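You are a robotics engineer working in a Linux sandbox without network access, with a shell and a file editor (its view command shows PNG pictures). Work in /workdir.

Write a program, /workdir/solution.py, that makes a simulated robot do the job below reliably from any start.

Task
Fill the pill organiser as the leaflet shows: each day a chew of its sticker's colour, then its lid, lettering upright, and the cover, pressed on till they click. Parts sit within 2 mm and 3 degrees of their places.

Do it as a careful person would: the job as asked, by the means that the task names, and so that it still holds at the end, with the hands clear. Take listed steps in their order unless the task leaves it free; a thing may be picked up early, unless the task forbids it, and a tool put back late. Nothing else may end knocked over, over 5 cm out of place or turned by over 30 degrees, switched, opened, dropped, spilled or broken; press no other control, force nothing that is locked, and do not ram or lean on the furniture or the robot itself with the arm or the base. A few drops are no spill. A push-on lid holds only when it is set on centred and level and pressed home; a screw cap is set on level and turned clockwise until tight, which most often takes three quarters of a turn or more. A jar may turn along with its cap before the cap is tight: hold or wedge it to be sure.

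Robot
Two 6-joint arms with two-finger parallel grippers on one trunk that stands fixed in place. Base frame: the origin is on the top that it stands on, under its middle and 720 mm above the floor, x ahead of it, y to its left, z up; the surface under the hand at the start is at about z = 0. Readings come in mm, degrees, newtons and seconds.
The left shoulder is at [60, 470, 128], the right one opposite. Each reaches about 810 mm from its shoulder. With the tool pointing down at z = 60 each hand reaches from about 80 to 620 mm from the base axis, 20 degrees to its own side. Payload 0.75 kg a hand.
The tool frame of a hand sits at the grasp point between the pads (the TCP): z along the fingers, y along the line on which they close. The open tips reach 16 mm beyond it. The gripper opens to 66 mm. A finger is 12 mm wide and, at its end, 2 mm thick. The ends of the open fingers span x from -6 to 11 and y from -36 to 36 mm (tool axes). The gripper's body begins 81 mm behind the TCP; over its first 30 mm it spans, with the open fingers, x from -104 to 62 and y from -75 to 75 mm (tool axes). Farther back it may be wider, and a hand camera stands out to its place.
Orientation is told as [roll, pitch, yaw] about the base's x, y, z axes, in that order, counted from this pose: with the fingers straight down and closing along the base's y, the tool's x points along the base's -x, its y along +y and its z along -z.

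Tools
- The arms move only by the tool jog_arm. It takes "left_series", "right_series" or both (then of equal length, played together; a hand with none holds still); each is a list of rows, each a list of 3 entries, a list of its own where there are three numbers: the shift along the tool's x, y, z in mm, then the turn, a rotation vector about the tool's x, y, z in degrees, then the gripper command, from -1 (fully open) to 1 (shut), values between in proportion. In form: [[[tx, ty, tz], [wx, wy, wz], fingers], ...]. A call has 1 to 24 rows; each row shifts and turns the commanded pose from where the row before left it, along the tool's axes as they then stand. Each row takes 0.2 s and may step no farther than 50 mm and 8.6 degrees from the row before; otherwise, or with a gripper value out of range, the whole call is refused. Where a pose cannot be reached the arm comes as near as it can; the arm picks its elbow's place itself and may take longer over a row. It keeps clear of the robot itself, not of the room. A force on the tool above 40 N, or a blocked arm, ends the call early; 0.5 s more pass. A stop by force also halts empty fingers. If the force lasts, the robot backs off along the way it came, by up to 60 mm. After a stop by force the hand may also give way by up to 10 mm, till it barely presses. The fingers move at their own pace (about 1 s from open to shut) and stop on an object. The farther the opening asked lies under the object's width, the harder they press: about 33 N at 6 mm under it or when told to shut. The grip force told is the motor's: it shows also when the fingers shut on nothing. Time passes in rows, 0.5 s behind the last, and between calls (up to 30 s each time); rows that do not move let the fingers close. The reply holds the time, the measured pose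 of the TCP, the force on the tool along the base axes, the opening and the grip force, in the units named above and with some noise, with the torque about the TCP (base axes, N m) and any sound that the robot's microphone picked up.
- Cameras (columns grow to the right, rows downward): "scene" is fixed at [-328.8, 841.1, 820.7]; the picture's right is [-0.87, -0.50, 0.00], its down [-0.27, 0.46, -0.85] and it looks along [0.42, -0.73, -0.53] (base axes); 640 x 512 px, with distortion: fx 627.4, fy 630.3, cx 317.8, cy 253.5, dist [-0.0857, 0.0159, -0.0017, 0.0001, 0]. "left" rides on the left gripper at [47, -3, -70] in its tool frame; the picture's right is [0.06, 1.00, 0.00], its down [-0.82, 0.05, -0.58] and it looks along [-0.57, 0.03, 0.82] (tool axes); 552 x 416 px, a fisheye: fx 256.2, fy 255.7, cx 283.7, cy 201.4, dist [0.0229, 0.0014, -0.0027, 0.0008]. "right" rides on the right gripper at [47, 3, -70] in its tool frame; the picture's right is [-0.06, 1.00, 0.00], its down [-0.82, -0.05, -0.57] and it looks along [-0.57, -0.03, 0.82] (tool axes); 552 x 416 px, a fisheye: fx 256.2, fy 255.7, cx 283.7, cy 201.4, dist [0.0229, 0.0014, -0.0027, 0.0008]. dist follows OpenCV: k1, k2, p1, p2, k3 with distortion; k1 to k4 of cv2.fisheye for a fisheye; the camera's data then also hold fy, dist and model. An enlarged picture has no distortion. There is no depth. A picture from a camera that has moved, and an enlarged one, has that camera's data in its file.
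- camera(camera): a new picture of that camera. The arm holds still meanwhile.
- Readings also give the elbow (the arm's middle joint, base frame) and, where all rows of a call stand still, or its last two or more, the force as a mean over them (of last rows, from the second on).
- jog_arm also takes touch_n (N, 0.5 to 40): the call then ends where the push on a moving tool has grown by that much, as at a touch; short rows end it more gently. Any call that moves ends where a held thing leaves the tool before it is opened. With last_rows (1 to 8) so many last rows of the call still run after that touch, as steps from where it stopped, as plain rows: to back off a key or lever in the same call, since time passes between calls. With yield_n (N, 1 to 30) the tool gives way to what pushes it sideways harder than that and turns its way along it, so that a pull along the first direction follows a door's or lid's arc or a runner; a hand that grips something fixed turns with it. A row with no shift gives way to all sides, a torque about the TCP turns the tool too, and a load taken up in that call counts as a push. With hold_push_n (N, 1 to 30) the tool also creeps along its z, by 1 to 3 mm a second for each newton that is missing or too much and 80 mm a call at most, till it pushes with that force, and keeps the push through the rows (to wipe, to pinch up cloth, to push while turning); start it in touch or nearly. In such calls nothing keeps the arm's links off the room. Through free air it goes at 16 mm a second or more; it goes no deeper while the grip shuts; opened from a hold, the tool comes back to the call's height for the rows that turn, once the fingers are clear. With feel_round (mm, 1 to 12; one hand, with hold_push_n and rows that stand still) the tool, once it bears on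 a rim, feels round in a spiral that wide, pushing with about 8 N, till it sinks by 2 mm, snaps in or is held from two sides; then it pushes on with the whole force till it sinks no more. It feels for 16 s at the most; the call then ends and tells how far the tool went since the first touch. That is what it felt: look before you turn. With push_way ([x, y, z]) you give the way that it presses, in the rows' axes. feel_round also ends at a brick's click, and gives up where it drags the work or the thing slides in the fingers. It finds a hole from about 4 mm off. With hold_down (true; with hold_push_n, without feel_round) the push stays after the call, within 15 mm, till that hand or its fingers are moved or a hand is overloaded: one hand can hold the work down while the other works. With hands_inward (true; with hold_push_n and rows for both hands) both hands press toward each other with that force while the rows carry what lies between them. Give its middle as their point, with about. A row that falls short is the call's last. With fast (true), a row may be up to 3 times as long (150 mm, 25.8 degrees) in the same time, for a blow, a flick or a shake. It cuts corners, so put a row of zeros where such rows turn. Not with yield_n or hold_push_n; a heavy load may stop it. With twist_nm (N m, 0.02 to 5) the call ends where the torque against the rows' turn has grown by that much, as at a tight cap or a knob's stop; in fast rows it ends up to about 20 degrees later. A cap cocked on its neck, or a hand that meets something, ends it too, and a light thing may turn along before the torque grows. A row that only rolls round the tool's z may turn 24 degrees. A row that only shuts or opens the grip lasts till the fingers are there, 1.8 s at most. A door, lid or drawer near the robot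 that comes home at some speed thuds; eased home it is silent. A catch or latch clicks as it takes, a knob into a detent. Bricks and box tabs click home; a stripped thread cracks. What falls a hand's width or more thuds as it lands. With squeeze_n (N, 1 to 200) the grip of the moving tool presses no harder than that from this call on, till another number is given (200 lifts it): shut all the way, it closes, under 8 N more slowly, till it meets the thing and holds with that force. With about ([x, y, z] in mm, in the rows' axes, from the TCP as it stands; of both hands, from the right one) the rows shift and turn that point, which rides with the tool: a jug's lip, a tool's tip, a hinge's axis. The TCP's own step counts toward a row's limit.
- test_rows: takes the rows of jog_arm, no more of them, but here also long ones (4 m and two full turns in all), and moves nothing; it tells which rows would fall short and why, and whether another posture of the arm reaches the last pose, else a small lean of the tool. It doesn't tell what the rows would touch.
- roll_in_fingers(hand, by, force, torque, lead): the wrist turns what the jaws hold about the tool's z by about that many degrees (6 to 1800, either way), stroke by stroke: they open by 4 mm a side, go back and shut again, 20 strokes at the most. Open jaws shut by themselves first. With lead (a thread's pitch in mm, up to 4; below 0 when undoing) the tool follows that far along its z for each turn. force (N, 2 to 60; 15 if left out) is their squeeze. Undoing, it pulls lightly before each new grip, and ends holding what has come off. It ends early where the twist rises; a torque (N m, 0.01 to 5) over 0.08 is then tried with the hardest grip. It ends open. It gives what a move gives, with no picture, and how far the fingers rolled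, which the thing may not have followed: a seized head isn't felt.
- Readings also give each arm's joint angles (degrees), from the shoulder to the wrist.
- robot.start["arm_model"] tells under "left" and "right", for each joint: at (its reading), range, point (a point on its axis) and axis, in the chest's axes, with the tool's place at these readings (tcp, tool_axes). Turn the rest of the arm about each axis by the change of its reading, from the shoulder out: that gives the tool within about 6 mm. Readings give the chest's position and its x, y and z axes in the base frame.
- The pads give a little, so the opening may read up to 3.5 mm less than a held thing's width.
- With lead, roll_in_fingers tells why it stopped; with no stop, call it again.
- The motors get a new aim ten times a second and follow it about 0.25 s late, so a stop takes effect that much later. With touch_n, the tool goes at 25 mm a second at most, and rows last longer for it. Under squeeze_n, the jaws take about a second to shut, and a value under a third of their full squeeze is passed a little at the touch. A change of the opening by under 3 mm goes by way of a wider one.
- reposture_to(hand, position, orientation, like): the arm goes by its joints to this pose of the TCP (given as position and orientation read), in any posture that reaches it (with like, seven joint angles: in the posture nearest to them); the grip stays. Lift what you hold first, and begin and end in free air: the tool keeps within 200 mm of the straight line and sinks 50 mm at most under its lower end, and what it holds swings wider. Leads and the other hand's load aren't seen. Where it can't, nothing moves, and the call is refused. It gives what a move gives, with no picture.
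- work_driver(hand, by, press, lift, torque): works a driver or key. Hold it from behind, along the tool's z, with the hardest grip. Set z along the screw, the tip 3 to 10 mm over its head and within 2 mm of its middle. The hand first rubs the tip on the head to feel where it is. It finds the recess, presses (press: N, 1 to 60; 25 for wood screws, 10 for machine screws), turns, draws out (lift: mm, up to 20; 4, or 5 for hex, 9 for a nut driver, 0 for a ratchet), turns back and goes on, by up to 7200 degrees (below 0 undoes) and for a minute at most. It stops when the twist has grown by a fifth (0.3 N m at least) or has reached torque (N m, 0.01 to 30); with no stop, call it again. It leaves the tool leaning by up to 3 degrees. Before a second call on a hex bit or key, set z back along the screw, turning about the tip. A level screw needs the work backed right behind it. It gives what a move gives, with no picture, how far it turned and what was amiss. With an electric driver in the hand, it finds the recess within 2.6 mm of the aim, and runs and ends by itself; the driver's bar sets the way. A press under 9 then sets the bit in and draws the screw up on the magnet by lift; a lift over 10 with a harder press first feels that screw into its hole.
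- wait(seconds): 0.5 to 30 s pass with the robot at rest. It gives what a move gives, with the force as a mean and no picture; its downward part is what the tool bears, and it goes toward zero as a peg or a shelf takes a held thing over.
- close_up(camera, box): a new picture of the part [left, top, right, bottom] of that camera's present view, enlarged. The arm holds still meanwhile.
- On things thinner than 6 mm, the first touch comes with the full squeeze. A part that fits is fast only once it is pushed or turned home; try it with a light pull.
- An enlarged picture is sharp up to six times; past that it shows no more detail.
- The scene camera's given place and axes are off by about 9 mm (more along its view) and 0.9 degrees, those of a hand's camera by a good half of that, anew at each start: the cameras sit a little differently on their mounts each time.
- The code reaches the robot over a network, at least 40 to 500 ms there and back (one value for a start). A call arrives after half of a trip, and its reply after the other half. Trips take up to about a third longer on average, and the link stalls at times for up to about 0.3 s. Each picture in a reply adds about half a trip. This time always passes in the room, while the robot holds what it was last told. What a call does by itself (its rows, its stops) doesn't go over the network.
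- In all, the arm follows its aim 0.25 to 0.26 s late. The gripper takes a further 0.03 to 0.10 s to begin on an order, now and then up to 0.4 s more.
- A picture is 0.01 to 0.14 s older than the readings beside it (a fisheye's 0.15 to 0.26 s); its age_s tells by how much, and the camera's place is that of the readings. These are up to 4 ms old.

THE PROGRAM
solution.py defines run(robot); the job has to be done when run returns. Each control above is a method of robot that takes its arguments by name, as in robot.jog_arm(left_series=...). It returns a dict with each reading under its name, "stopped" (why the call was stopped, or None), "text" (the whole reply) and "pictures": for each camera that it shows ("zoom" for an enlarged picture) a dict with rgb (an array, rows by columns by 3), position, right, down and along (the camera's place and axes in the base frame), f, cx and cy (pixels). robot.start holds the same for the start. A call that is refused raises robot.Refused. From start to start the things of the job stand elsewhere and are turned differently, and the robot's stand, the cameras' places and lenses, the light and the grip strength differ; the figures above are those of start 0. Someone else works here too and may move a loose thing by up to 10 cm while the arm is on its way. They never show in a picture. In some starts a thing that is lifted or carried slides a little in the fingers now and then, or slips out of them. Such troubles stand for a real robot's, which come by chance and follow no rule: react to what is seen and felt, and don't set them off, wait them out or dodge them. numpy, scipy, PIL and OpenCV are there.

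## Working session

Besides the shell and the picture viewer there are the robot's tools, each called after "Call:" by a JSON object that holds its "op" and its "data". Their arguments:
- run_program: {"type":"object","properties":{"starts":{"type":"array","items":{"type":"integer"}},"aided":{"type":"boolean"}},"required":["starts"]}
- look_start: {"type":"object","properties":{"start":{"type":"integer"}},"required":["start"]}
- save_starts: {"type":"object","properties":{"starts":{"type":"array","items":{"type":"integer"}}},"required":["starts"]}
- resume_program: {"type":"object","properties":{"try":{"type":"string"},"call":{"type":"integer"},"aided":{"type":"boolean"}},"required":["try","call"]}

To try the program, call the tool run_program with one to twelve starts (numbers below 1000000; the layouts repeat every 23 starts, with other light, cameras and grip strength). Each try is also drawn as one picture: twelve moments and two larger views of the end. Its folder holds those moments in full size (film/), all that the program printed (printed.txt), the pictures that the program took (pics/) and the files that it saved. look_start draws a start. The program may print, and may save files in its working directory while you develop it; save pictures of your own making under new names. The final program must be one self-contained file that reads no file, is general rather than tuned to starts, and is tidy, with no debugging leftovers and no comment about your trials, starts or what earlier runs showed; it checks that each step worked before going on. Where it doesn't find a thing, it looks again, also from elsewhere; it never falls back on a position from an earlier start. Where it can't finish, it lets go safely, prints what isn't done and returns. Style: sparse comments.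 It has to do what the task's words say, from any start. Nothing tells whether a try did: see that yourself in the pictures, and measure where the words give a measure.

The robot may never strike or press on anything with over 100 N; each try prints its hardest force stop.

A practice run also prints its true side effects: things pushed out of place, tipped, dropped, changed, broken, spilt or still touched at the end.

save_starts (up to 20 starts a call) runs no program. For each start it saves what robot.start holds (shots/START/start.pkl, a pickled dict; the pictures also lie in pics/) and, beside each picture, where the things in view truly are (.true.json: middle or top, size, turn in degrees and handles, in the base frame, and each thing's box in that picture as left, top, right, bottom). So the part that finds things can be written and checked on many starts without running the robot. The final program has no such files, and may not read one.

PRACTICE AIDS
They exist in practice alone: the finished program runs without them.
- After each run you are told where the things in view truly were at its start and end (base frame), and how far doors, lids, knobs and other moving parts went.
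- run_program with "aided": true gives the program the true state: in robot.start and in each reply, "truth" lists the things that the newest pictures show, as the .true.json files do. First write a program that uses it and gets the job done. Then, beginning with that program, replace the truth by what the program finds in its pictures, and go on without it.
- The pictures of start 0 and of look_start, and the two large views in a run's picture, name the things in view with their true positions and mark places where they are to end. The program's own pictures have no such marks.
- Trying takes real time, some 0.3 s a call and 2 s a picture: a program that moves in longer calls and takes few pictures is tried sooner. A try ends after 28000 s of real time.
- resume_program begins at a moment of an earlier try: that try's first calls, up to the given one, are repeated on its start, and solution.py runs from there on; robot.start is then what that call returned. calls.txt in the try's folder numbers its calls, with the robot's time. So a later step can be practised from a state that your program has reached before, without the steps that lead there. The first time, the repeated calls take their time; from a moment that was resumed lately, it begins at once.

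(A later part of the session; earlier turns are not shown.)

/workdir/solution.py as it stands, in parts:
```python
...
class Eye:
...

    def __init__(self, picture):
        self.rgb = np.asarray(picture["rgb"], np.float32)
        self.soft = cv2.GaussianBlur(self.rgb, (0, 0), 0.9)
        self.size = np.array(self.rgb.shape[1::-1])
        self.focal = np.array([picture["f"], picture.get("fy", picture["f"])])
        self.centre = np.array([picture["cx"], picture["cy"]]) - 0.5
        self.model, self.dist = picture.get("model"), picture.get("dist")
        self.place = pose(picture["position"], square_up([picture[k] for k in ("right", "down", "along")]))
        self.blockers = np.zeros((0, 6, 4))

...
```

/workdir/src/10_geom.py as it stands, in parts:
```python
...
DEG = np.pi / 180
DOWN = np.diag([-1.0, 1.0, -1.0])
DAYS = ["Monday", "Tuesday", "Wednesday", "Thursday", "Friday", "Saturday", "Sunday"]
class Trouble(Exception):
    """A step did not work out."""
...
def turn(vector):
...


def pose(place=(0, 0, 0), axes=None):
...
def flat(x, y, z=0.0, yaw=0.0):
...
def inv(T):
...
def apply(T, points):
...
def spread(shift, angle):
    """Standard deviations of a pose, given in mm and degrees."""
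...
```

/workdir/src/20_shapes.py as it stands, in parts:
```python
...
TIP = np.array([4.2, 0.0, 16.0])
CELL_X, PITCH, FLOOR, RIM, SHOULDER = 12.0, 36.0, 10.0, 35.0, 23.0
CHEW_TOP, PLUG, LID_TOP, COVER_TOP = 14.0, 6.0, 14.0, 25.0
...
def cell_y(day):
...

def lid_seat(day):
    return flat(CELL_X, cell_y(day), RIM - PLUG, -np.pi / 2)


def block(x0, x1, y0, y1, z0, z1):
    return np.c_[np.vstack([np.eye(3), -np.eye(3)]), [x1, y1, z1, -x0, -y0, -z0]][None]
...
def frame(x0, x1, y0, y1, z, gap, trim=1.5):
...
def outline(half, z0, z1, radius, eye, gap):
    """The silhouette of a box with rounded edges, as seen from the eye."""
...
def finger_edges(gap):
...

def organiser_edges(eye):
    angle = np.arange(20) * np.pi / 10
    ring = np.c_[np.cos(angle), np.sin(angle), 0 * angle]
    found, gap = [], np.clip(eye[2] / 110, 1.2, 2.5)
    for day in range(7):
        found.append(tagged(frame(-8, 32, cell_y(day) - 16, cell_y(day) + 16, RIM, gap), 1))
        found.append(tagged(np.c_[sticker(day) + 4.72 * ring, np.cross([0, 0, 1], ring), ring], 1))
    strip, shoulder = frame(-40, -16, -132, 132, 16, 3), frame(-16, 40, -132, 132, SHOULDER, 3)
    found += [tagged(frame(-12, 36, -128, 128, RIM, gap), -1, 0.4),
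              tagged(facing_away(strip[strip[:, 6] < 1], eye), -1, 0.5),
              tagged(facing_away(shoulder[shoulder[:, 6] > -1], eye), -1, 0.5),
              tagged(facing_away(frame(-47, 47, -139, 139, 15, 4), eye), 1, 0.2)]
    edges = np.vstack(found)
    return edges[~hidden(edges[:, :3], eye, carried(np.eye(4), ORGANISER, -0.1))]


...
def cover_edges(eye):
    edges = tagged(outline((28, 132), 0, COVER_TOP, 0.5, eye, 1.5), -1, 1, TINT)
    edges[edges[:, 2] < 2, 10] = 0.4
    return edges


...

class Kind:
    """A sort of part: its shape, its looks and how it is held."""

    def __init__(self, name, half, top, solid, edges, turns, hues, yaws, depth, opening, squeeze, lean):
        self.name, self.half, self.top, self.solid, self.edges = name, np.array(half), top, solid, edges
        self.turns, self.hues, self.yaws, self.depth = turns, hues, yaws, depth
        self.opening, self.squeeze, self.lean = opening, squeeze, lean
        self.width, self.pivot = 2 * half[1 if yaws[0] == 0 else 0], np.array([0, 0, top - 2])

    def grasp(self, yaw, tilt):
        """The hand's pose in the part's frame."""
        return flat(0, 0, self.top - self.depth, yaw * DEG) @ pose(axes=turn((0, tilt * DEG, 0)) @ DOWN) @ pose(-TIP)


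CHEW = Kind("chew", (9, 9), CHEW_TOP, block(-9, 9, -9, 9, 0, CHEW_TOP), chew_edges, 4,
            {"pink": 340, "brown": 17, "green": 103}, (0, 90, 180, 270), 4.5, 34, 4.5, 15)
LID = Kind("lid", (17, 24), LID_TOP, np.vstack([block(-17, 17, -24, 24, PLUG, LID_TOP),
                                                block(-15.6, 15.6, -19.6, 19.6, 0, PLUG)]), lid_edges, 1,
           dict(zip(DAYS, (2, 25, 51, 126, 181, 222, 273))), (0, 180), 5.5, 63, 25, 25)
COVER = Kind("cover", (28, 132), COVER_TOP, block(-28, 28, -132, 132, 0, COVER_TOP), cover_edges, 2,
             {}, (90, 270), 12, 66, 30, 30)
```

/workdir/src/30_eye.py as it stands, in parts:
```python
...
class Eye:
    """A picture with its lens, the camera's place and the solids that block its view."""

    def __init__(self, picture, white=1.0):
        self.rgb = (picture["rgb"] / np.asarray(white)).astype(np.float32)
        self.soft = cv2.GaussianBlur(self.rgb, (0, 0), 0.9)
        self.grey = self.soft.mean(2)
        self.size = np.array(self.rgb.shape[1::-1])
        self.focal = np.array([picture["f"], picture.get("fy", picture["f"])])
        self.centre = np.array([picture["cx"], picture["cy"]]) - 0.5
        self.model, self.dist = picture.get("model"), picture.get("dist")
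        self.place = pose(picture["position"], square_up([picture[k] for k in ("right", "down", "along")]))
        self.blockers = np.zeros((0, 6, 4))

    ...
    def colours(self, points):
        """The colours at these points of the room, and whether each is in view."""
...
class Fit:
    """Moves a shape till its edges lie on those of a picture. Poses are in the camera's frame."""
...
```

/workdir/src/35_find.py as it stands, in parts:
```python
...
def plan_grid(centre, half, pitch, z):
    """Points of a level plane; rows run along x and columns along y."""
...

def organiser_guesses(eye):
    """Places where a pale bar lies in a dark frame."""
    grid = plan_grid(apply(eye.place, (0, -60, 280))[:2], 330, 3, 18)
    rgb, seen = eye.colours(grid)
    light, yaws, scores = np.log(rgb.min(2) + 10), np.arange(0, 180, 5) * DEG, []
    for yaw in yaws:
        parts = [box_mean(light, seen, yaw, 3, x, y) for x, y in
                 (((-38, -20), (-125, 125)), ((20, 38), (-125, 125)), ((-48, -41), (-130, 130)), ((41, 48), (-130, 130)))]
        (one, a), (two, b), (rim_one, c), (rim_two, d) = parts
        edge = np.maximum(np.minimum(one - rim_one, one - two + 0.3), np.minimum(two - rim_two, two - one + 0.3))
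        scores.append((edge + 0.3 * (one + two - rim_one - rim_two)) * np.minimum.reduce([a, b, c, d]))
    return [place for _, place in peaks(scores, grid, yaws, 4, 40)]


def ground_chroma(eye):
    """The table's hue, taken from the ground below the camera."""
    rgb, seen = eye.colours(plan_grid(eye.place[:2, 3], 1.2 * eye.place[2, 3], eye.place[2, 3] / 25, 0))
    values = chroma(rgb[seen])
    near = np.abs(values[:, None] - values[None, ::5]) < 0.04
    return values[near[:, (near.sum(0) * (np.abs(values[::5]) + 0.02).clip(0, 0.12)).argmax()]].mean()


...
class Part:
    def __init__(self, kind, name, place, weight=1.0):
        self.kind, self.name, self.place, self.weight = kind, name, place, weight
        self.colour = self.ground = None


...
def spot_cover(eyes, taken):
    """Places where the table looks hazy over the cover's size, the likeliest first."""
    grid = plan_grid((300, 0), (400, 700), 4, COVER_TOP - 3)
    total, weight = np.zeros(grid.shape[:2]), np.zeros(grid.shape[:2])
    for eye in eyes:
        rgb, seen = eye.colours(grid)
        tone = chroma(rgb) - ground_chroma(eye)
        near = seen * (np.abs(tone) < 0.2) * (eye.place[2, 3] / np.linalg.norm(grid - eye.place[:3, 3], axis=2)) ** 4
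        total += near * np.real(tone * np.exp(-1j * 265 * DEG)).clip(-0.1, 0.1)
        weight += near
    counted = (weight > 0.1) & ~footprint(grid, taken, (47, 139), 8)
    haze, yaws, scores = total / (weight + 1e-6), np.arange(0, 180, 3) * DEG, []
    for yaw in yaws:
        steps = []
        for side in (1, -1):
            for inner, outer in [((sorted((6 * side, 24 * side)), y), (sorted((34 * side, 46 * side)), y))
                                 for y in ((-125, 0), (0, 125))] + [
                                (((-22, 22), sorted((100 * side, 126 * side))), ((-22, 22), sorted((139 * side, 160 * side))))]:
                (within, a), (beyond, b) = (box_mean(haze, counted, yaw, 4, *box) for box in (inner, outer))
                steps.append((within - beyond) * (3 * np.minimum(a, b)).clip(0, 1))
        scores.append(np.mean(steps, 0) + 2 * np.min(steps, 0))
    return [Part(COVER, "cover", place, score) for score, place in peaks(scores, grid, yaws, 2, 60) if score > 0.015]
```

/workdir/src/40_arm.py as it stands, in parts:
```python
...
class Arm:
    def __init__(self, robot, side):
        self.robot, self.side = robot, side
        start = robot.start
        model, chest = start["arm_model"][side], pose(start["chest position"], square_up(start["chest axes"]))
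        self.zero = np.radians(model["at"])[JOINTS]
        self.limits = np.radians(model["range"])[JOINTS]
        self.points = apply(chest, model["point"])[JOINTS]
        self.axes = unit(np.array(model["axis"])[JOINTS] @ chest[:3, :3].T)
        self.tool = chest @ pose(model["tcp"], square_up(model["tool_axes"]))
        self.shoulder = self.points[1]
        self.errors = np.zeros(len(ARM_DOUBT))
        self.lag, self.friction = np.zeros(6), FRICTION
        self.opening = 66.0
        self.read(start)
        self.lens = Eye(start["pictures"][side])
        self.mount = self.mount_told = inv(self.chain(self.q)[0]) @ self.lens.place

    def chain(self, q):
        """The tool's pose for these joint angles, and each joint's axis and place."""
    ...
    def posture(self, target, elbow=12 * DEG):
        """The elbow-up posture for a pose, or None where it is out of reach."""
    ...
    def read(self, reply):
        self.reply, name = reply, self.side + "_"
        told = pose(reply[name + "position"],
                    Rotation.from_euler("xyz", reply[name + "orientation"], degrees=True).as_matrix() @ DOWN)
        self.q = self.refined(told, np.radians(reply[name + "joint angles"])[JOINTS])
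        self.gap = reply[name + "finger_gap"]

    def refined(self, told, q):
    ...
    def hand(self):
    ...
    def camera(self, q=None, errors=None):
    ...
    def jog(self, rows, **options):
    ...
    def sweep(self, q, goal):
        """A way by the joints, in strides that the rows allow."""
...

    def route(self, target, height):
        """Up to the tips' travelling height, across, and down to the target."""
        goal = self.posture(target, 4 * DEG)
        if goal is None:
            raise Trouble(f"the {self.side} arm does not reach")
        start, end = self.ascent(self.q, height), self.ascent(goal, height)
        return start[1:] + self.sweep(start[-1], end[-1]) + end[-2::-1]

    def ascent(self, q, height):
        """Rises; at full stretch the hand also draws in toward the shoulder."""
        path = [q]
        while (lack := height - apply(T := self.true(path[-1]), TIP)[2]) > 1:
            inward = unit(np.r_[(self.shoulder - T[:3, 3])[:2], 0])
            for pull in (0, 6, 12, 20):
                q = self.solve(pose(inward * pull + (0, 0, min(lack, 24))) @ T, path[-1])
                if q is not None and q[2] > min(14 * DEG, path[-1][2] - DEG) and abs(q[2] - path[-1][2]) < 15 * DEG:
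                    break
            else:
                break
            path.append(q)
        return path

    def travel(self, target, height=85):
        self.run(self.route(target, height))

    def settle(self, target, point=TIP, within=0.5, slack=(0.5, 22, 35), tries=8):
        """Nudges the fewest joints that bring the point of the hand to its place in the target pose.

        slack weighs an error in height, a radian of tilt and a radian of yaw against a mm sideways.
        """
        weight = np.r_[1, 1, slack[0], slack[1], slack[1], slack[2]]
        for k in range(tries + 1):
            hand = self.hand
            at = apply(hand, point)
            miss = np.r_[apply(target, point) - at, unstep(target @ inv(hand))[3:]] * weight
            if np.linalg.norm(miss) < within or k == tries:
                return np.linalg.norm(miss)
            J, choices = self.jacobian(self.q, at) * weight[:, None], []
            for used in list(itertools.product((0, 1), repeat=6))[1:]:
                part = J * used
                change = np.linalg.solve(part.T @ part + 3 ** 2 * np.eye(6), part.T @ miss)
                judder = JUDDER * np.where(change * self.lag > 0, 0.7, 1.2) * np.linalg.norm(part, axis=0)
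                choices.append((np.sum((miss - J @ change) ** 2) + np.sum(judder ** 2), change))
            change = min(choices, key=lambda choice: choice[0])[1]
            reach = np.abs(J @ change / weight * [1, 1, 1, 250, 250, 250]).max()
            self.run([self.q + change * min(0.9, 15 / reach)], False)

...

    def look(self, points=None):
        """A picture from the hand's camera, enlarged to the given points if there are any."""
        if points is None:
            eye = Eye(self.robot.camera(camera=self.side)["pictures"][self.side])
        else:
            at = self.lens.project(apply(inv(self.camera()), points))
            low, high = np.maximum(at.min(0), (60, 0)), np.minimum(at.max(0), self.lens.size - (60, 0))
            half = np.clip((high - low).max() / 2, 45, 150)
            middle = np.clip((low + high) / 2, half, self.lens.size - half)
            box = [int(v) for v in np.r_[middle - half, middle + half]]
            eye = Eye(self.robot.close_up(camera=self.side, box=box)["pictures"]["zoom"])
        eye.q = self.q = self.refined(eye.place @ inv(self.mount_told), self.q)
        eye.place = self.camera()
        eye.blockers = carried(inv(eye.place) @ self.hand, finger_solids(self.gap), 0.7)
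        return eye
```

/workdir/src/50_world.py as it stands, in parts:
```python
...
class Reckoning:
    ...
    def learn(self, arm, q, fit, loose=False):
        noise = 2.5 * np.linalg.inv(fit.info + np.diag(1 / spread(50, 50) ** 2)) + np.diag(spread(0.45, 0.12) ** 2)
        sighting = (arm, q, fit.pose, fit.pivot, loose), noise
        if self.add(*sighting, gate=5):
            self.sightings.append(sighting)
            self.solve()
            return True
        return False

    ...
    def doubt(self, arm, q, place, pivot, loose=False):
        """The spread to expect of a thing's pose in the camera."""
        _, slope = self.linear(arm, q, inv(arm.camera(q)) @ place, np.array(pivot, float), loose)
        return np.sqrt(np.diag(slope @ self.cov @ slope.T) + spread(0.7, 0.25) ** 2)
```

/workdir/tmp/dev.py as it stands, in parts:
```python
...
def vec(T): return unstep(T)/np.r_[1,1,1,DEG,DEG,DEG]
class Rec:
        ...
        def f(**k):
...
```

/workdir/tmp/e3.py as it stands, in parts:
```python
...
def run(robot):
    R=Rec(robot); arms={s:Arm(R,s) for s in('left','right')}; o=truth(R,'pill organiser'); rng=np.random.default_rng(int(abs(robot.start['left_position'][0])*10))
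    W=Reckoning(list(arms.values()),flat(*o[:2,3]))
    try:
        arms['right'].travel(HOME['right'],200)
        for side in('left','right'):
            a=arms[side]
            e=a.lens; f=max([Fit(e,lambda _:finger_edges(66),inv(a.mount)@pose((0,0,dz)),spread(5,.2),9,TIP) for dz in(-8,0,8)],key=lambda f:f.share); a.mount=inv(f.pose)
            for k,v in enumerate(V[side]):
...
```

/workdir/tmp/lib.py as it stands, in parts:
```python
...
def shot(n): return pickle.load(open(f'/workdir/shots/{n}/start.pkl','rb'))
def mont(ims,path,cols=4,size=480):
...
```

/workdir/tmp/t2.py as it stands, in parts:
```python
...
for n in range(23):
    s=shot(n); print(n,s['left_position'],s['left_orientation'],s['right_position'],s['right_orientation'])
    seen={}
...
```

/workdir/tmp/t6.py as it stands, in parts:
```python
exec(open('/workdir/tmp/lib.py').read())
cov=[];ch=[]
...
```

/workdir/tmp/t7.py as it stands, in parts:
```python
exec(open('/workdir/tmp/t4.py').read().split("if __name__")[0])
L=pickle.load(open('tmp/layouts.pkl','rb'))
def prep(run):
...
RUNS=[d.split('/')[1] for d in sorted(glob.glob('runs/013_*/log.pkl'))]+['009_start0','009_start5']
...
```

View /workdir/tmp/a.png

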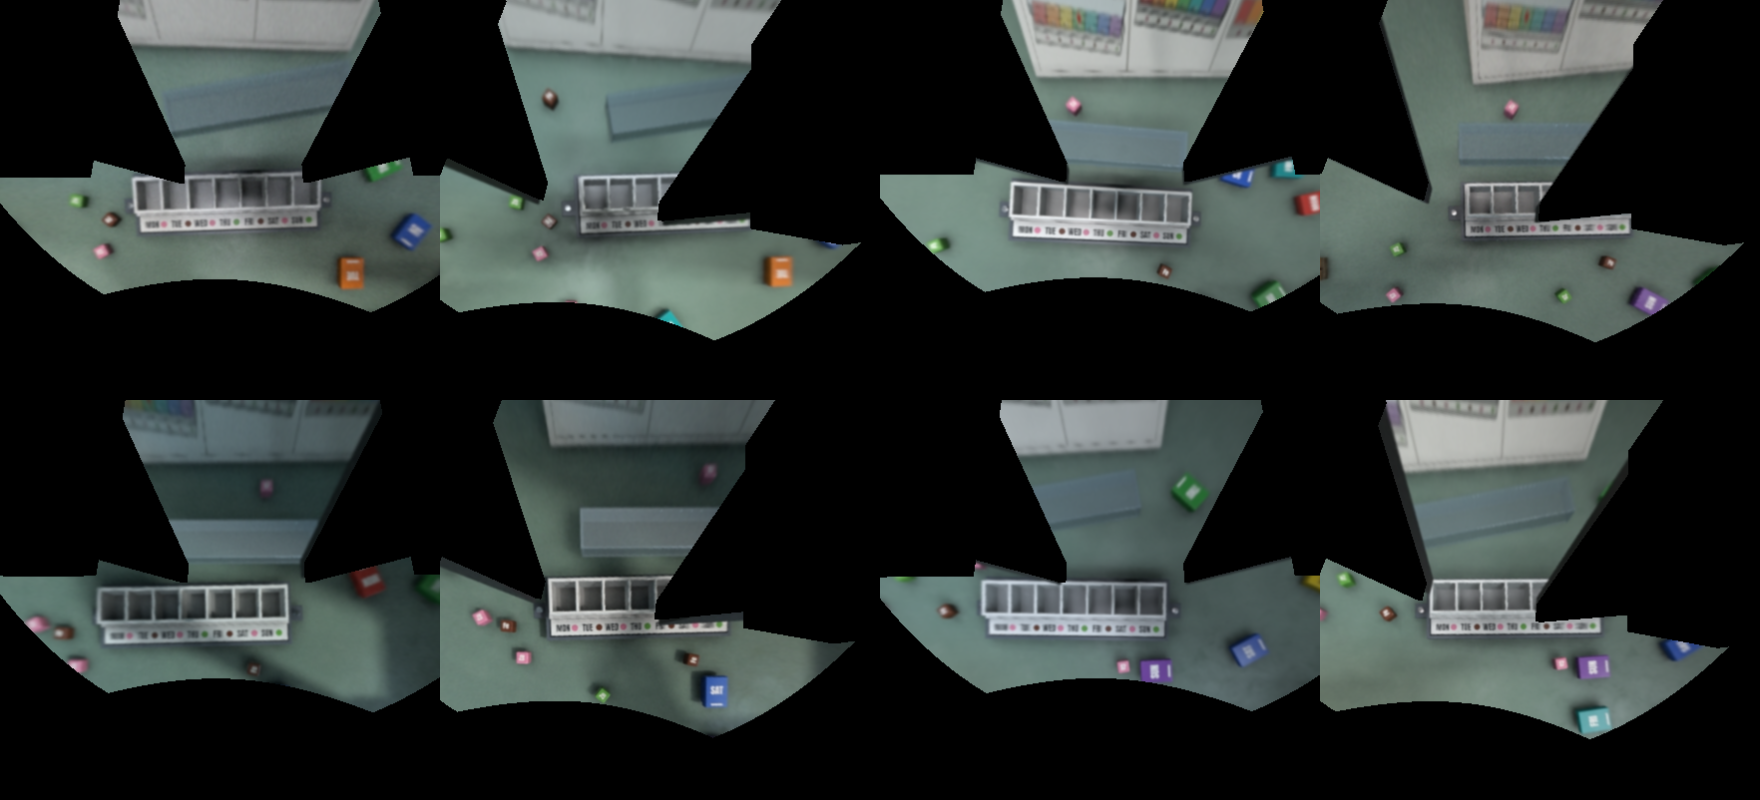

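```bash
cd /workdir && python3 - <<'E'
import re
s=open('src/35_find.py').read()
a=s.index('def organiser_guesses'); b=s.index('def ground_chroma')
s=s[:a]+'''def organiser_guesses(eye):
    """Places where a ladder of thin pale walls shows, both ways round."""
    grid = plan_grid(eye.place[:2, 3], 330, 2, RIM)
    rgb, seen = eye.colours(grid)
    light = np.log(rgb.min(2) + 10)
    ridge = (light - cv2.GaussianBlur(light, (0, 0), 2.5)).clip(-0.2, 0.2) * seen
    yaws, scores = np.arange(0, 180, 2) * DEG, []
    for yaw in yaws:
        x, y, _ = np.moveaxis(np.abs(apply(flat(0, 0, 0, -yaw), plan_grid((0, 0), 136, 2, 0))), -1, 0)
        walls = ((np.abs(x - 22) < 2) + 2 * (np.abs(y % PITCH - PITCH / 2) < 2)) * (x < 24) * (y < 128)
        scores.append(cv2.filter2D(ridge, -1, walls.astype(np.float32), borderType=cv2.BORDER_CONSTANT))
    return [place @ flat(0, 0, 0, half_turn) @ pose((-CELL_X, 0, 0))
            for _, place in peaks(scores, grid, yaws, 3, 20) for half_turn in (0, np.pi)]


'''+s[b:]
open('src/35_find.py','w').write(s)
E
cat > tmp/t9.py <<'E'
exec(open('/workdir/tmp/t7.py').read().split("\nif __name__")[0])
for run in RUNS:
    arms,eyes,W,things,shift,info=prep(run); sv=[e for e in eyes if e.tag=='survey' and e.model]
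    for e in (sv[6],sv[0],sv[7]) if len(sv)>7 else sv[:2]:
        a=e.arm; er=a.errors; a.errors=0*er; e.place=a.camera(e.q); a.errors=er
        t=time.time(); gs=organiser_guesses(e); t1=time.time()-t
        fs=[Fit(e,organiser_edges,inv(e.place)@g,spread(12,3),8,(0,0,20)) for g in gs]
        T=inv(a.camera(e.q))@W.organiser
        print(run,a.side,[(int(f.score),round(float(f.share),2),*[int(v) for v in vec(inv(T)@f.pose)[[0,1,5]].round()]) for f in sorted(fs,key=lambda f:-f.score)[:3]],round(t1,1),round(time.time()-t,1))
E
python3 tmp/t9.py
```

```text
013_start1 right [(396, 0.94, 0, 0, 0), (309, 0.81, 0, 36, 0), (309, 0.83, 0, -36, 0)] 0.5 0.6
013_start1 left [(120, 0.65, 1, 72, 0), (98, 0.58, 0, 108, 0), (58, 0.5, 0, 144, 0)] 0.5 0.6
013_start1 right [(340, 0.9, -1, 0, 0), (271, 0.8, 0, -37, 0), (237, 0.76, 0, 37, 0)] 0.4 0.6
013_start12 right [(414, 0.95, 0, 0, 0), (315, 0.82, 0, -36, 0), (234, 0.74, 24, 0, 180)] 0.5 0.6
013_start12 left [(199, 0.97, 0, 0, 0), (135, 0.68, 0, 72, 0), (96, 0.58, 0, 108, 0)] 0.4 0.6
013_start12 right [(259, 0.81, 1, -37, 0), (173, 0.67, 1, -73, 0), (168, 0.65, 24, -37, -180)] 0.4 0.6
013_start2 right [(415, 0.93, 0, 0, 0), (318, 0.8, 0, 36, 0), (308, 0.8, 0, -36, 0)] 0.5 0.6
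013_start2 left [(264, 0.97, 0, 0, 0), (234, 0.86, 0, 36, 0), (170, 0.69, 0, 108, 0)] 0.4 0.6
013_start2 right [(240, 0.75, 0, 0, 0), (193, 0.68, 0, -36, 0), (171, 0.65, -1, 36, 0)] 0.4 0.6
013_start21 right [(441, 0.96, 0, 0, 0), (337, 0.83, 0, -36, 0), (329, 0.82, 0, 36, 0)] 0.4 0.6
013_start21 left [(411, 0.93, 0, 0, 0), (313, 0.81, 0, 36, 0), (230, 0.73, 24, 0, 180)] 0.4 0.6
013_start21 right [(225, 0.95, 0, 0, 0), (175, 0.79, 1, 36, 0), (142, 0.69, 24, 0, -180)] 0.4 0.6
013_start3 right [(428, 0.96, 0, 0, 0), (339, 0.84, 0, 36, 0), (333, 0.84, 0, -36, 0)] 0.5 0.6
013_start3 left [(197, 0.87, -1, 0, 0), (152, 0.71, 0, 36, 0), (90, 0.63, 23, 0, 180)] 0.4 0.6
013_start3 right [(366, 0.94, 1, -1, 0), (276, 0.81, 1, 35, 0), (270, 0.79, 1, -37, 0)] 0.4 0.6
013_start4 right [(426, 0.95, 0, 0, 0), (343, 0.84, 0, 36, 0), (327, 0.82, 0, -36, 0)] 0.4 0.6
013_start4 left [(173, 0.78, 0, 36, 0), (130, 0.67, 0, 72, 0), (66, 0.55, 24, 36, -180)] 0.4 0.6
013_start4 right [(311, 0.86, 0, 0, 0), (282, 0.82, 0, 36, 0), (243, 0.75, 0, -36, 0)] 0.4 0.6
013_start8 right [(397, 0.93, 0, 0, 0), (297, 0.8, 0, -36, 0), (284, 0.78, 0, 36, 0)] 0.4 0.6
013_start8 left [(280, 0.94, 0, 0, 0), (228, 0.83, 0, 36, 0), (178, 0.7, 0, 72, 0)] 0.4 0.6
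013_start8 right [(275, 0.83, -1, 1, 0), (213, 0.72, -1, 38, 0), (213, 0.73, -1, -36, 0)] 0.4 0.6
009_start0 right [(402, 0.95, 0, 0, 0), (320, 0.83, 0, 36, 0), (315, 0.84, 0, -36, 0)] 0.4 0.6
009_start0 left [(269, 0.92, -1, 0, 0), (187, 0.74, -1, 36, 0), (151, 0.72, 23, 0, 180)] 0.4 0.6
009_start0 right [(389, 0.9, 1, 0, 0), (323, 0.82, 1, -36, 0), (248, 0.75, 1, -72, 0)] 0.4 0.6
009_start5 right [(422, 0.97, 0, 0, 0), (333, 0.85, 0, 36, 0), (321, 0.82, 0, -36, 0)] 0.4 0.6
009_start5 left [(102, 0.62, 1, 71, 0), (8, 0.42, 25, 71, 180), (7, 0.41, 1, 179, 0)] 0.4 0.6
009_start5 right [(392, 0.9, 0, 0, 0), (319, 0.8, 0, 36, 0), (232, 0.69, 0, 72, 0)] 0.4 0.6
```

View /workdir/start0/pics/000_scene.png

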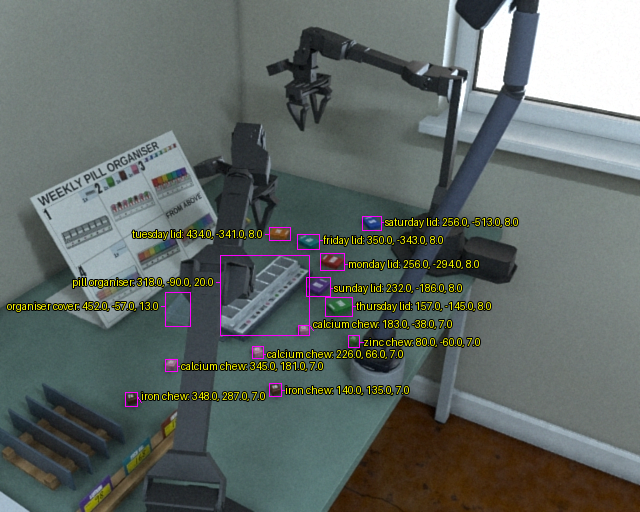

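```bash
cd /workdir && cat > tmp/t10.py <<'E'
exec(open('/workdir/tmp/lib.py').read())
L=pickle.load(open('tmp/layouts.pkl','rb'))
for t in L[0]: print({k:t[k] for k in ('name','centre','size','yaw') if k in t})
ims=[]
for n in range(23):
    im=np.full((400,600,3),255,np.uint8)
    def px(p): return (int((300-p[1]/2.2)*16),int((330-p[0]/2.2)*16))
    for t in L[n]:
        P=apply(flat(*t['centre'][:2],0,t['yaw']*DEG),np.array([(1,1,0),(1,-1,0),(-1,-1,0),(-1,1,0)])*t['size']/2)
        col=(200,0,0) if 'chew' in t['name'] else (0,0,220) if 'lid' in t['name'] else (0,160,160) if 'cover' in t['name'] else (90,90,90)
        cv2.fillPoly(im,[np.array([px(p) for p in P])],col,cv2.LINE_AA,4)
    for y in(470,-470): cv2.circle(im,px((60,y)),int(590/2.2*16),(0,180,0),1,cv2.LINE_AA,4); cv2.circle(im,px((60,y)),300,(0,0,0),1,cv2.LINE_AA,4)
    cv2.circle(im,px((0,0)),200,(0,0,0),1,cv2.LINE_AA,4); cv2.putText(im,str(n),(5,25),0,.9,(0,0,0),2); cv2.rectangle(im,(0,0),(599,399),(0,0,0)); ims.append(im)
mont(ims,'tmp/a.png',5,400)
print([ (n,np.round(shot(n)['left_position']).tolist(),np.round(shot(n)['right_position']).tolist()) for n in range(0,23,3)])
E
python3 tmp/t10.py
```

```text
{'name': 'calcium chew', 'centre': [345.0, 181.0, 7.0], 'size': [18.0, 18.0, 14.0], 'yaw': -69.0}
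{'name': 'iron chew', 'centre': [140.0, 135.0, 7.0], 'size': [18.0, 18.0, 14.0], 'yaw': -126.0}
{'name': 'calcium chew', 'centre': [183.0, -38.0, 7.0], 'size': [18.0, 18.0, 14.0], 'yaw': -140.0}
{'name': 'zinc chew', 'centre': [352.0, 103.0, 7.0], 'size': [18.0, 18.0, 14.0], 'yaw': -167.0}
{'name': 'iron chew', 'centre': [348.0, 287.0, 7.0], 'size': [18.0, 18.0, 14.0], 'yaw': -123.0}
{'name': 'calcium chew', 'centre': [226.0, 66.0, 7.0], 'size': [18.0, 18.0, 14.0], 'yaw': 55.0}
{'name': 'zinc chew', 'centre': [80.0, -60.0, 7.0], 'size': [18.0, 18.0, 14.0], 'yaw': -177.0}
{'name': 'monday lid', 'centre': [256.0, -294.0, 8.0], 'size': [34.0, 48.0, 15.0], 'yaw': 91.0}
{'name': 'tuesday lid', 'centre': [434.0, -341.0, 8.0], 'size': [34.0, 48.0, 15.0], 'yaw': -75.0}
{'name': 'wednesday lid', 'centre': [562.0, -345.0, 8.0], 'size': [34.0, 48.0, 15.0], 'yaw': 71.0}
{'name': 'thursday lid', 'centre': [157.0, -145.0, 8.0], 'size': [34.0, 48.0, 15.0], 'yaw': 151.0}
{'name': 'friday lid', 'centre': [350.0, -343.0, 8.0], 'size': [34.0, 48.0, 15.0], 'yaw': 74.0}
{'name': 'saturday lid', 'centre': [256.0, -513.0, 8.0], 'size': [34.0, 48.0, 15.0], 'yaw': 51.0}
{'name': 'sunday lid', 'centre': [232.0, -186.0, 8.0], 'size': [34.0, 48.0, 15.0], 'yaw': -5.0}
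{'name': 'organiser cover', 'centre': [452.0, -57.0, 13.0], 'size': [264.0, 56.0, 25.0], 'yaw': -78.0}
{'name': 'pill organiser', 'centre': [318.0, -90.0, 20.0], 'size': [264.0, 80.0, 30.0], 'yaw': -90.0}
[(0, [288.0, -6.0, 217.0], [409.0, -442.0, 283.0]), (3, [342.0, 83.0, 244.0], [292.0, -199.0, 306.0]), (6, [321.0, 144.0, 218.0], [318.0, -152.0, 219.0]), (9, [340.0, 92.0, 217.0], [372.0, -188.0, 218.0]), (12, [287.0, 32.0, 265.0], [273.0, -224.0, 328.0]), (15, [366.0, 201.0, 219.0], [318.0, -152.0, 218.0]), (18, [349.0, 53.0, 217.0], [396.0, -471.0, 210.0]), (21, [335.0, 110.0, 218.0], [262.0, -122.0, 279.0])]
```

View /workdir/tmp/a.png

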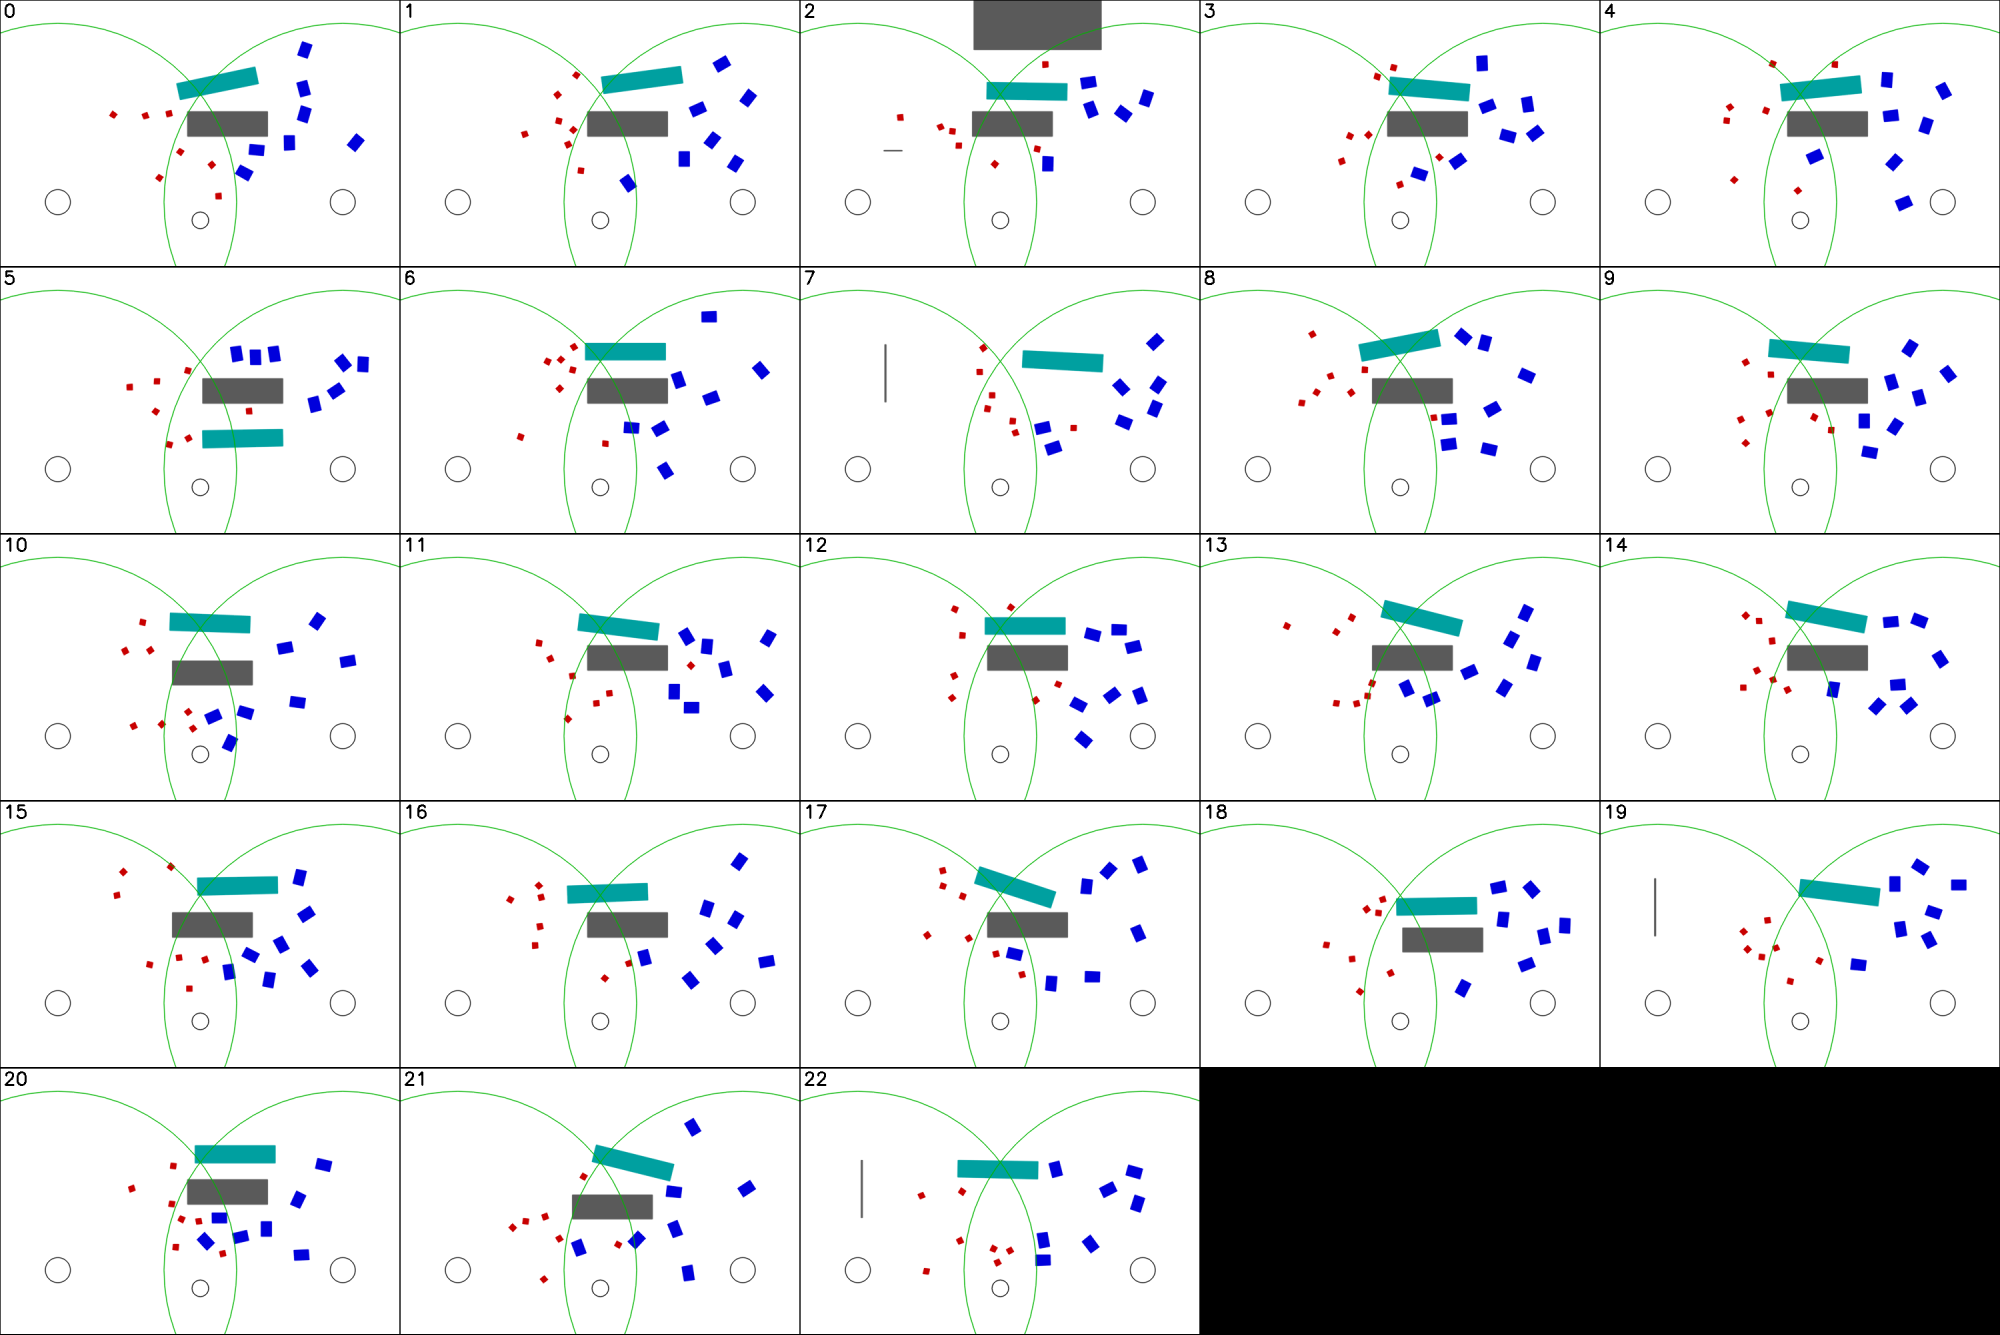

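```bash
cd /workdir && python3 - <<'E'
s=open('src/20_shapes.py').read()
s=s.replace('''def lid_seat(day):
    return flat(CELL_X, cell_y(day), RIM - PLUG, -np.pi / 2)


''','')
s=s.replace('''def organiser_edges(eye):''','''def cell_walls(day):
    y = cell_y(day)
    return np.vstack([block(-12, -8, y - 20, y + 20, 0, RIM), block(32, 36, y - 20, y + 20, 0, RIM),
                      block(-12, 36, y - 20, y - 16, 0, RIM), block(-12, 36, y + 16, y + 20, 0, RIM)])


def hand_points(opening):
    fingers = [(x, side * (opening / 2 + out), 16 - up) for side in (1, -1) for up in (0, 6, 14, 28, 48)
               for x in (-0.8 - 0.358 * up, 4.2, 9.2 + 0.2 * up) for out in (0, 1.7 + 0.444 * up)]
    body = list(itertools.product((-104, -50, 10, 62), (-75, -25, 25, 75), (-81, -120)))
    return np.array(fingers + body + [(70, -20, -55), (70, 20, -55)])


def organiser_edges(eye):''')
s=s.replace("outline((28, 132), 0, COVER_TOP","outline((132, 28), 0, COVER_TOP")
a=s.index('class Kind')
s=s[:a]+'''class Kind:
    """A sort of part. It stands on z = 0 of its frame, and the fingers close along its y."""

    def __init__(self, name, half, top, solid, edges, turns, hues, rest, depth, opening, squeeze, lean):
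        self.name, self.half, self.top, self.solid, self.edges = name, np.array(half), top, solid, edges
        self.turns, self.hues, self.rest = turns, hues, rest
        self.depth, self.opening, self.squeeze, self.lean = depth, opening, squeeze, lean
        self.width, self.pivot = 2 * half[1], np.array([0, 0, top - 2])

    def alike(self, place):
        return [place @ flat(0, 0, 0, 2 * np.pi * k / self.turns) for k in range(self.turns)]

    def seat(self, day):
        return flat(CELL_X, cell_y(day), self.rest, -np.pi / 2)

    def grasp(self, yaw, tilt):
        """The hand's pose in the part's frame."""
        return flat(0, 0, self.top - self.depth, yaw * DEG) @ pose(axes=turn((0, tilt * DEG, 0)) @ DOWN) @ pose(-TIP)


CHEW = Kind("chew", (9, 9), CHEW_TOP, block(-9, 9, -9, 9, 0, CHEW_TOP), chew_edges, turns=4,
            hues={"pink": 340, "brown": 17, "green": 103},
            rest=FLOOR, depth=4.5, opening=32, squeeze=4.5, lean=15)
LID = Kind("lid", (17, 24), LID_TOP,
           np.vstack([block(-17, 17, -24, 24, PLUG, LID_TOP), block(-15.6, 15.6, -19.6, 19.6, 0, PLUG)]),
           lid_edges, turns=1, hues=dict(zip(DAYS, (2, 25, 51, 126, 181, 222, 273))),
           rest=RIM - PLUG, depth=5.5, opening=60, squeeze=25, lean=22)
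COVER = Kind("cover", (132, 28), COVER_TOP, block(-132, 132, -28, 28, 0, COVER_TOP), cover_edges, turns=2, hues={},
             rest=SHOULDER, depth=12, opening=66, squeeze=30, lean=30)


'''
open('src/20_shapes.py','w').write(s)

s=open('src/30_eye.py').read()
s=s.replace('''    def __init__(self, picture, white=1.0):
        self.rgb = (picture["rgb"] / np.asarray(white)).astype(np.float32)
        self.soft = cv2.GaussianBlur(self.rgb, (0, 0), 0.9)
        self.grey = self.soft.mean(2)
        self.size = np.array(self.rgb.shape[1::-1])
''','''    def __init__(self, picture):
        self.rgb = cv2.GaussianBlur(picture["rgb"].astype(np.float32), (0, 0), 0.9)
        self.grey = self.rgb.mean(2)
        self.size = np.array(self.rgb.shape[1::-1])
''').replace('self.soft','self.rgb')
open('src/30_eye.py','w').write(s)

s=open('src/35_find.py').read()
s=s.replace('''        self.colour = self.ground = None
''','''        self.grip = None

    def __str__(self):
        return f"{self.name} {self.kind.name}"
''')
s=s.replace('''[Part(COVER, "cover", place, score) for score, place in peaks(scores, grid, yaws, 2, 60) if score > 0.015]''','''[Part(COVER, "clear", place @ flat(0, 0, 0, np.pi / 2), 5 * score)
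            for score, place in peaks(scores, grid, yaws, 1, 60) if score > 0.03]''')
s=s.replace('"""Places where the table looks hazy over the cover\'s size, the likeliest first."""','"""The place where the table looks hazy over the cover\'s size, if there is one."""')
open('src/35_find.py','w').write(s)

s=open('src/40_arm.py').read()
s=s.replace('''        self.opening = 66.0
        self.read(start)
        self.lens = Eye(start["pictures"][side])
        self.mount = self.mount_told = inv(self.chain(self.q)[0]) @ self.lens.place
''','''        self.opening, self.white = 66.0, np.ones(3, np.float32)
        self.read(start)
        self.lens = Eye(start["pictures"][side])
        self.mount = self.mount_told = inv(self.chain(self.q)[0]) @ self.lens.place

    def find_fingers(self):
        """Corrects the camera's mount by where it sees the fingers."""
        fits = [Fit(self.lens, lambda _: finger_edges(self.gap), inv(self.mount) @ pose((0, 0, z)), spread(5, 0.2), 9, TIP)
                for z in (-8, 0, 8)]
        self.mount = inv(max(fits, key=lambda fit: fit.share).pose)
        eye = self.look(apply(self.hand, [(4, -45, 16), (4, 45, 16), (4, 0, -10)]))
        fit = Fit(eye, lambda _: finger_edges(self.gap), inv(self.mount), spread(2, 0.2), 2, TIP, blockers=eye.blockers[:0])
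        if fit.share > 0.7:
            self.mount = inv(fit.pose)
''')
s=s.replace('''        self.reply, name = reply, self.side + "_"
''','''        name = self.side + "_"
''')
s=s.replace('''        self.gap = reply[name + "finger_gap"]
''','''        self.gap, self.clicked = reply[name + "finger_gap"], "snap" in str(reply.get("heard"))
''')
a=s.index('    def route('); b=s.index('    def ascent(')
s=s[:a]+'''    def route(self, q, target, height):
        """Up to the tips' travelling height, across, and down to the target."""
        goal = self.posture(target, 4 * DEG)
        if goal is None:
            raise Trouble(f"the {self.side} arm does not reach")
        start, end = self.ascent(q, height), self.ascent(goal, height)
        return start[1:] + [self.ascent(q, height)[-1] for q in self.sweep(start[-1], end[-1])], end[-2::-1]

'''+s[b:]
a=s.index('    def travel('); b=s.index('    def settle(')
s=s[:a]+'''    def travel(self, target, height, descend=True):
        across, down = self.route(self.q, target, height)
        self.run(across + down * descend)

    def rise(self, height):
        if path := self.ascent(self.q, height)[1:]:
            self.run(path)

    def passes(self, path):
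        """Whether the robot keeps clear of itself along the way."""
        rows = self.rows(path[::-(len(path) // 24 + 1)][::-1])
        return "short" not in self.robot.test_rows(**{self.side + "_series": rows})["text"]

'''+s[b:]
s=s.replace('''    def look(self, points=None):''','''    def press(self, force, **options):
        """Pushes straight down."""
        down = -self.hand[2, :3]
        self.jog(self.rows([self.q + self.lag] * 3), hold_push_n=force, push_way=down.tolist(), **options)
        self.lag = np.zeros(6)

    def look(self, points=None):''')
s=s.replace('''        eye.q = self.q =''','''        eye.rgb /= self.white
        eye.arm = self
        eye.q = self.q =''')
open('src/40_arm.py','w').write(s)
s=open('src/50_world.py').read().rstrip()+'\n\n\n'
s=s.replace("spread(0.45, 0.12)","spread(0.6, 0.18)").replace("spread(0.7, 0.25) ** 2","spread(1.0, 0.3) ** 2")
open('src/50_world.py','w').write(s)
E
tail -c 200 src/10_geom.py | cat -A | tail -4; for f in src/*.py; do tail -c 3 $f | xxd; done
python3 - <<'E'
import pickle,numpy as np
s=pickle.load(open('/workdir/shots/0/start.pkl','rb')); print(s['arm_model']['right']['range']); print(s.keys())
log=pickle.load(open('/workdir/runs/012_start0/log.pkl','rb'))
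for n,k,r in log:
    if r.get('heard'): print(n,{a:b for a,b in k.items() if 'series' not in a},r['heard'],r['stopped'],list(r.keys())); print(r['text'][:1500]); break
print([ (k['box'],r['pictures']['zoom']['rgb'].shape) for n,k,r in log if n=='close_up'][:4])
E
```

```text
    """Standard deviations of a pose, given in mm and degrees."""$
    return np.r_[np.broadcast_to(shift, 3), np.broadcast_to(angle, 3) * DEG]$
$
$
[[-175.0, 175.0], [-104.0, 70.0], [0.0, 0.0], [2.0, 178.0], [-175.0, 175.0], [-105.0, 126.0], [-175.0, 175.0]]
dict_keys(['stopped', 'text', 'clock', 'left_position', 'left_orientation', 'left_contact_force', 'left_torque', 'left_finger_gap', 'left_grasp_force', 'left_joint angles', 'left_elbow', 'right_position', 'right_orientation', 'right_contact_force', 'right_torque', 'right_finger_gap', 'right_grasp_force', 'right_joint angles', 'right_elbow', 'chest position', 'chest axes', 'pictures', 'arm_model'])
jog_arm {'hold_push_n': 15, 'feel_round': 3} snap stopped in row 3 (right hand): it sank and bears again, or is held from two sides; the commanded pose is now the measured one ['stopped', 'text', 'clock', 'left_position', 'left_orientation', 'left_contact_force', 'left_mean force', 'left_torque', 'left_finger_gap', 'left_grasp_force', 'left_joint angles', 'left_elbow', 'right_position', 'right_orientation', 'right_contact_force', 'right_mean force', 'right_torque', 'right_finger_gap', 'right_grasp_force', 'right_joint angles', 'right_elbow', "right joints allow a turn about the tool's z of", 'the right tool went since the first touch', 'chest position', 'chest axes', 'heard', 'stopped in row 3 (right hand)', 'truth', 'pictures', '_dt']
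clock: 65.3
left_position: [296.7, 403.5, 249.0]
left_orientation: [-0.9, -0.3, 0.2]
left_contact_force: [2.0, -0.8, 0.0]
left_mean force: [1.79, -0.63, 0.43]
left_torque: [-0.01, 0.0, 0.03]
left_finger_gap: 66.0
left_grasp_force: 0.0
left_joint angles: [15.1, -21.6, 0.0, 107.8, 0.8, 93.3, 15.3]
left_elbow: [6.9, 483.9, 429.1]
right_position: [333.6, -126.3, 51.0]
right_orientation: [-3.1, 2.0, 91.9]
right_contact_force: [1.1, 1.1, 2.1]
right_mean force: [-0.48, -1.29, 12.22]
right_torque: [0.16, 0.13, -0.01]
right_finger_gap: 47.4
right_grasp_force: 12.6
right_joint angles: [53.2, 22.3, 0.0, 94.0, -4.2, 63.5, -36.9]
right_elbow: [161.1, -335.0, 382.9]
right joints allow a turn about the tool's z of: [210.0, -130.0]
the right tool went since the first touch: [0.0, 0.1, -2.2]
chest position: [-0.0, -0.0, 127.8]
chest axes: [[1.0, 0.0, 0.0001], [0.0, 1.0, 0.0], [-0.0001, 0.0, 1.0]]
heard: snap
stopped in row 3 (right hand): it sank and bears again, or is held from two sides; the commanded pose is now the measured one
[([166, 56, 406, 295], (552, 552, 3)), ([196, 40, 366, 210], (552, 552, 3)), ([174, 34, 383, 243], (552, 552, 3)), ([188, 49, 383, 244], (552, 552, 3))]bash: xxd: command not found
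bash: xxd: command not found
bash: xxd: command not found
bash: xxd: command not found
bash: xxd: command not found
bash: xxd: command not found
```

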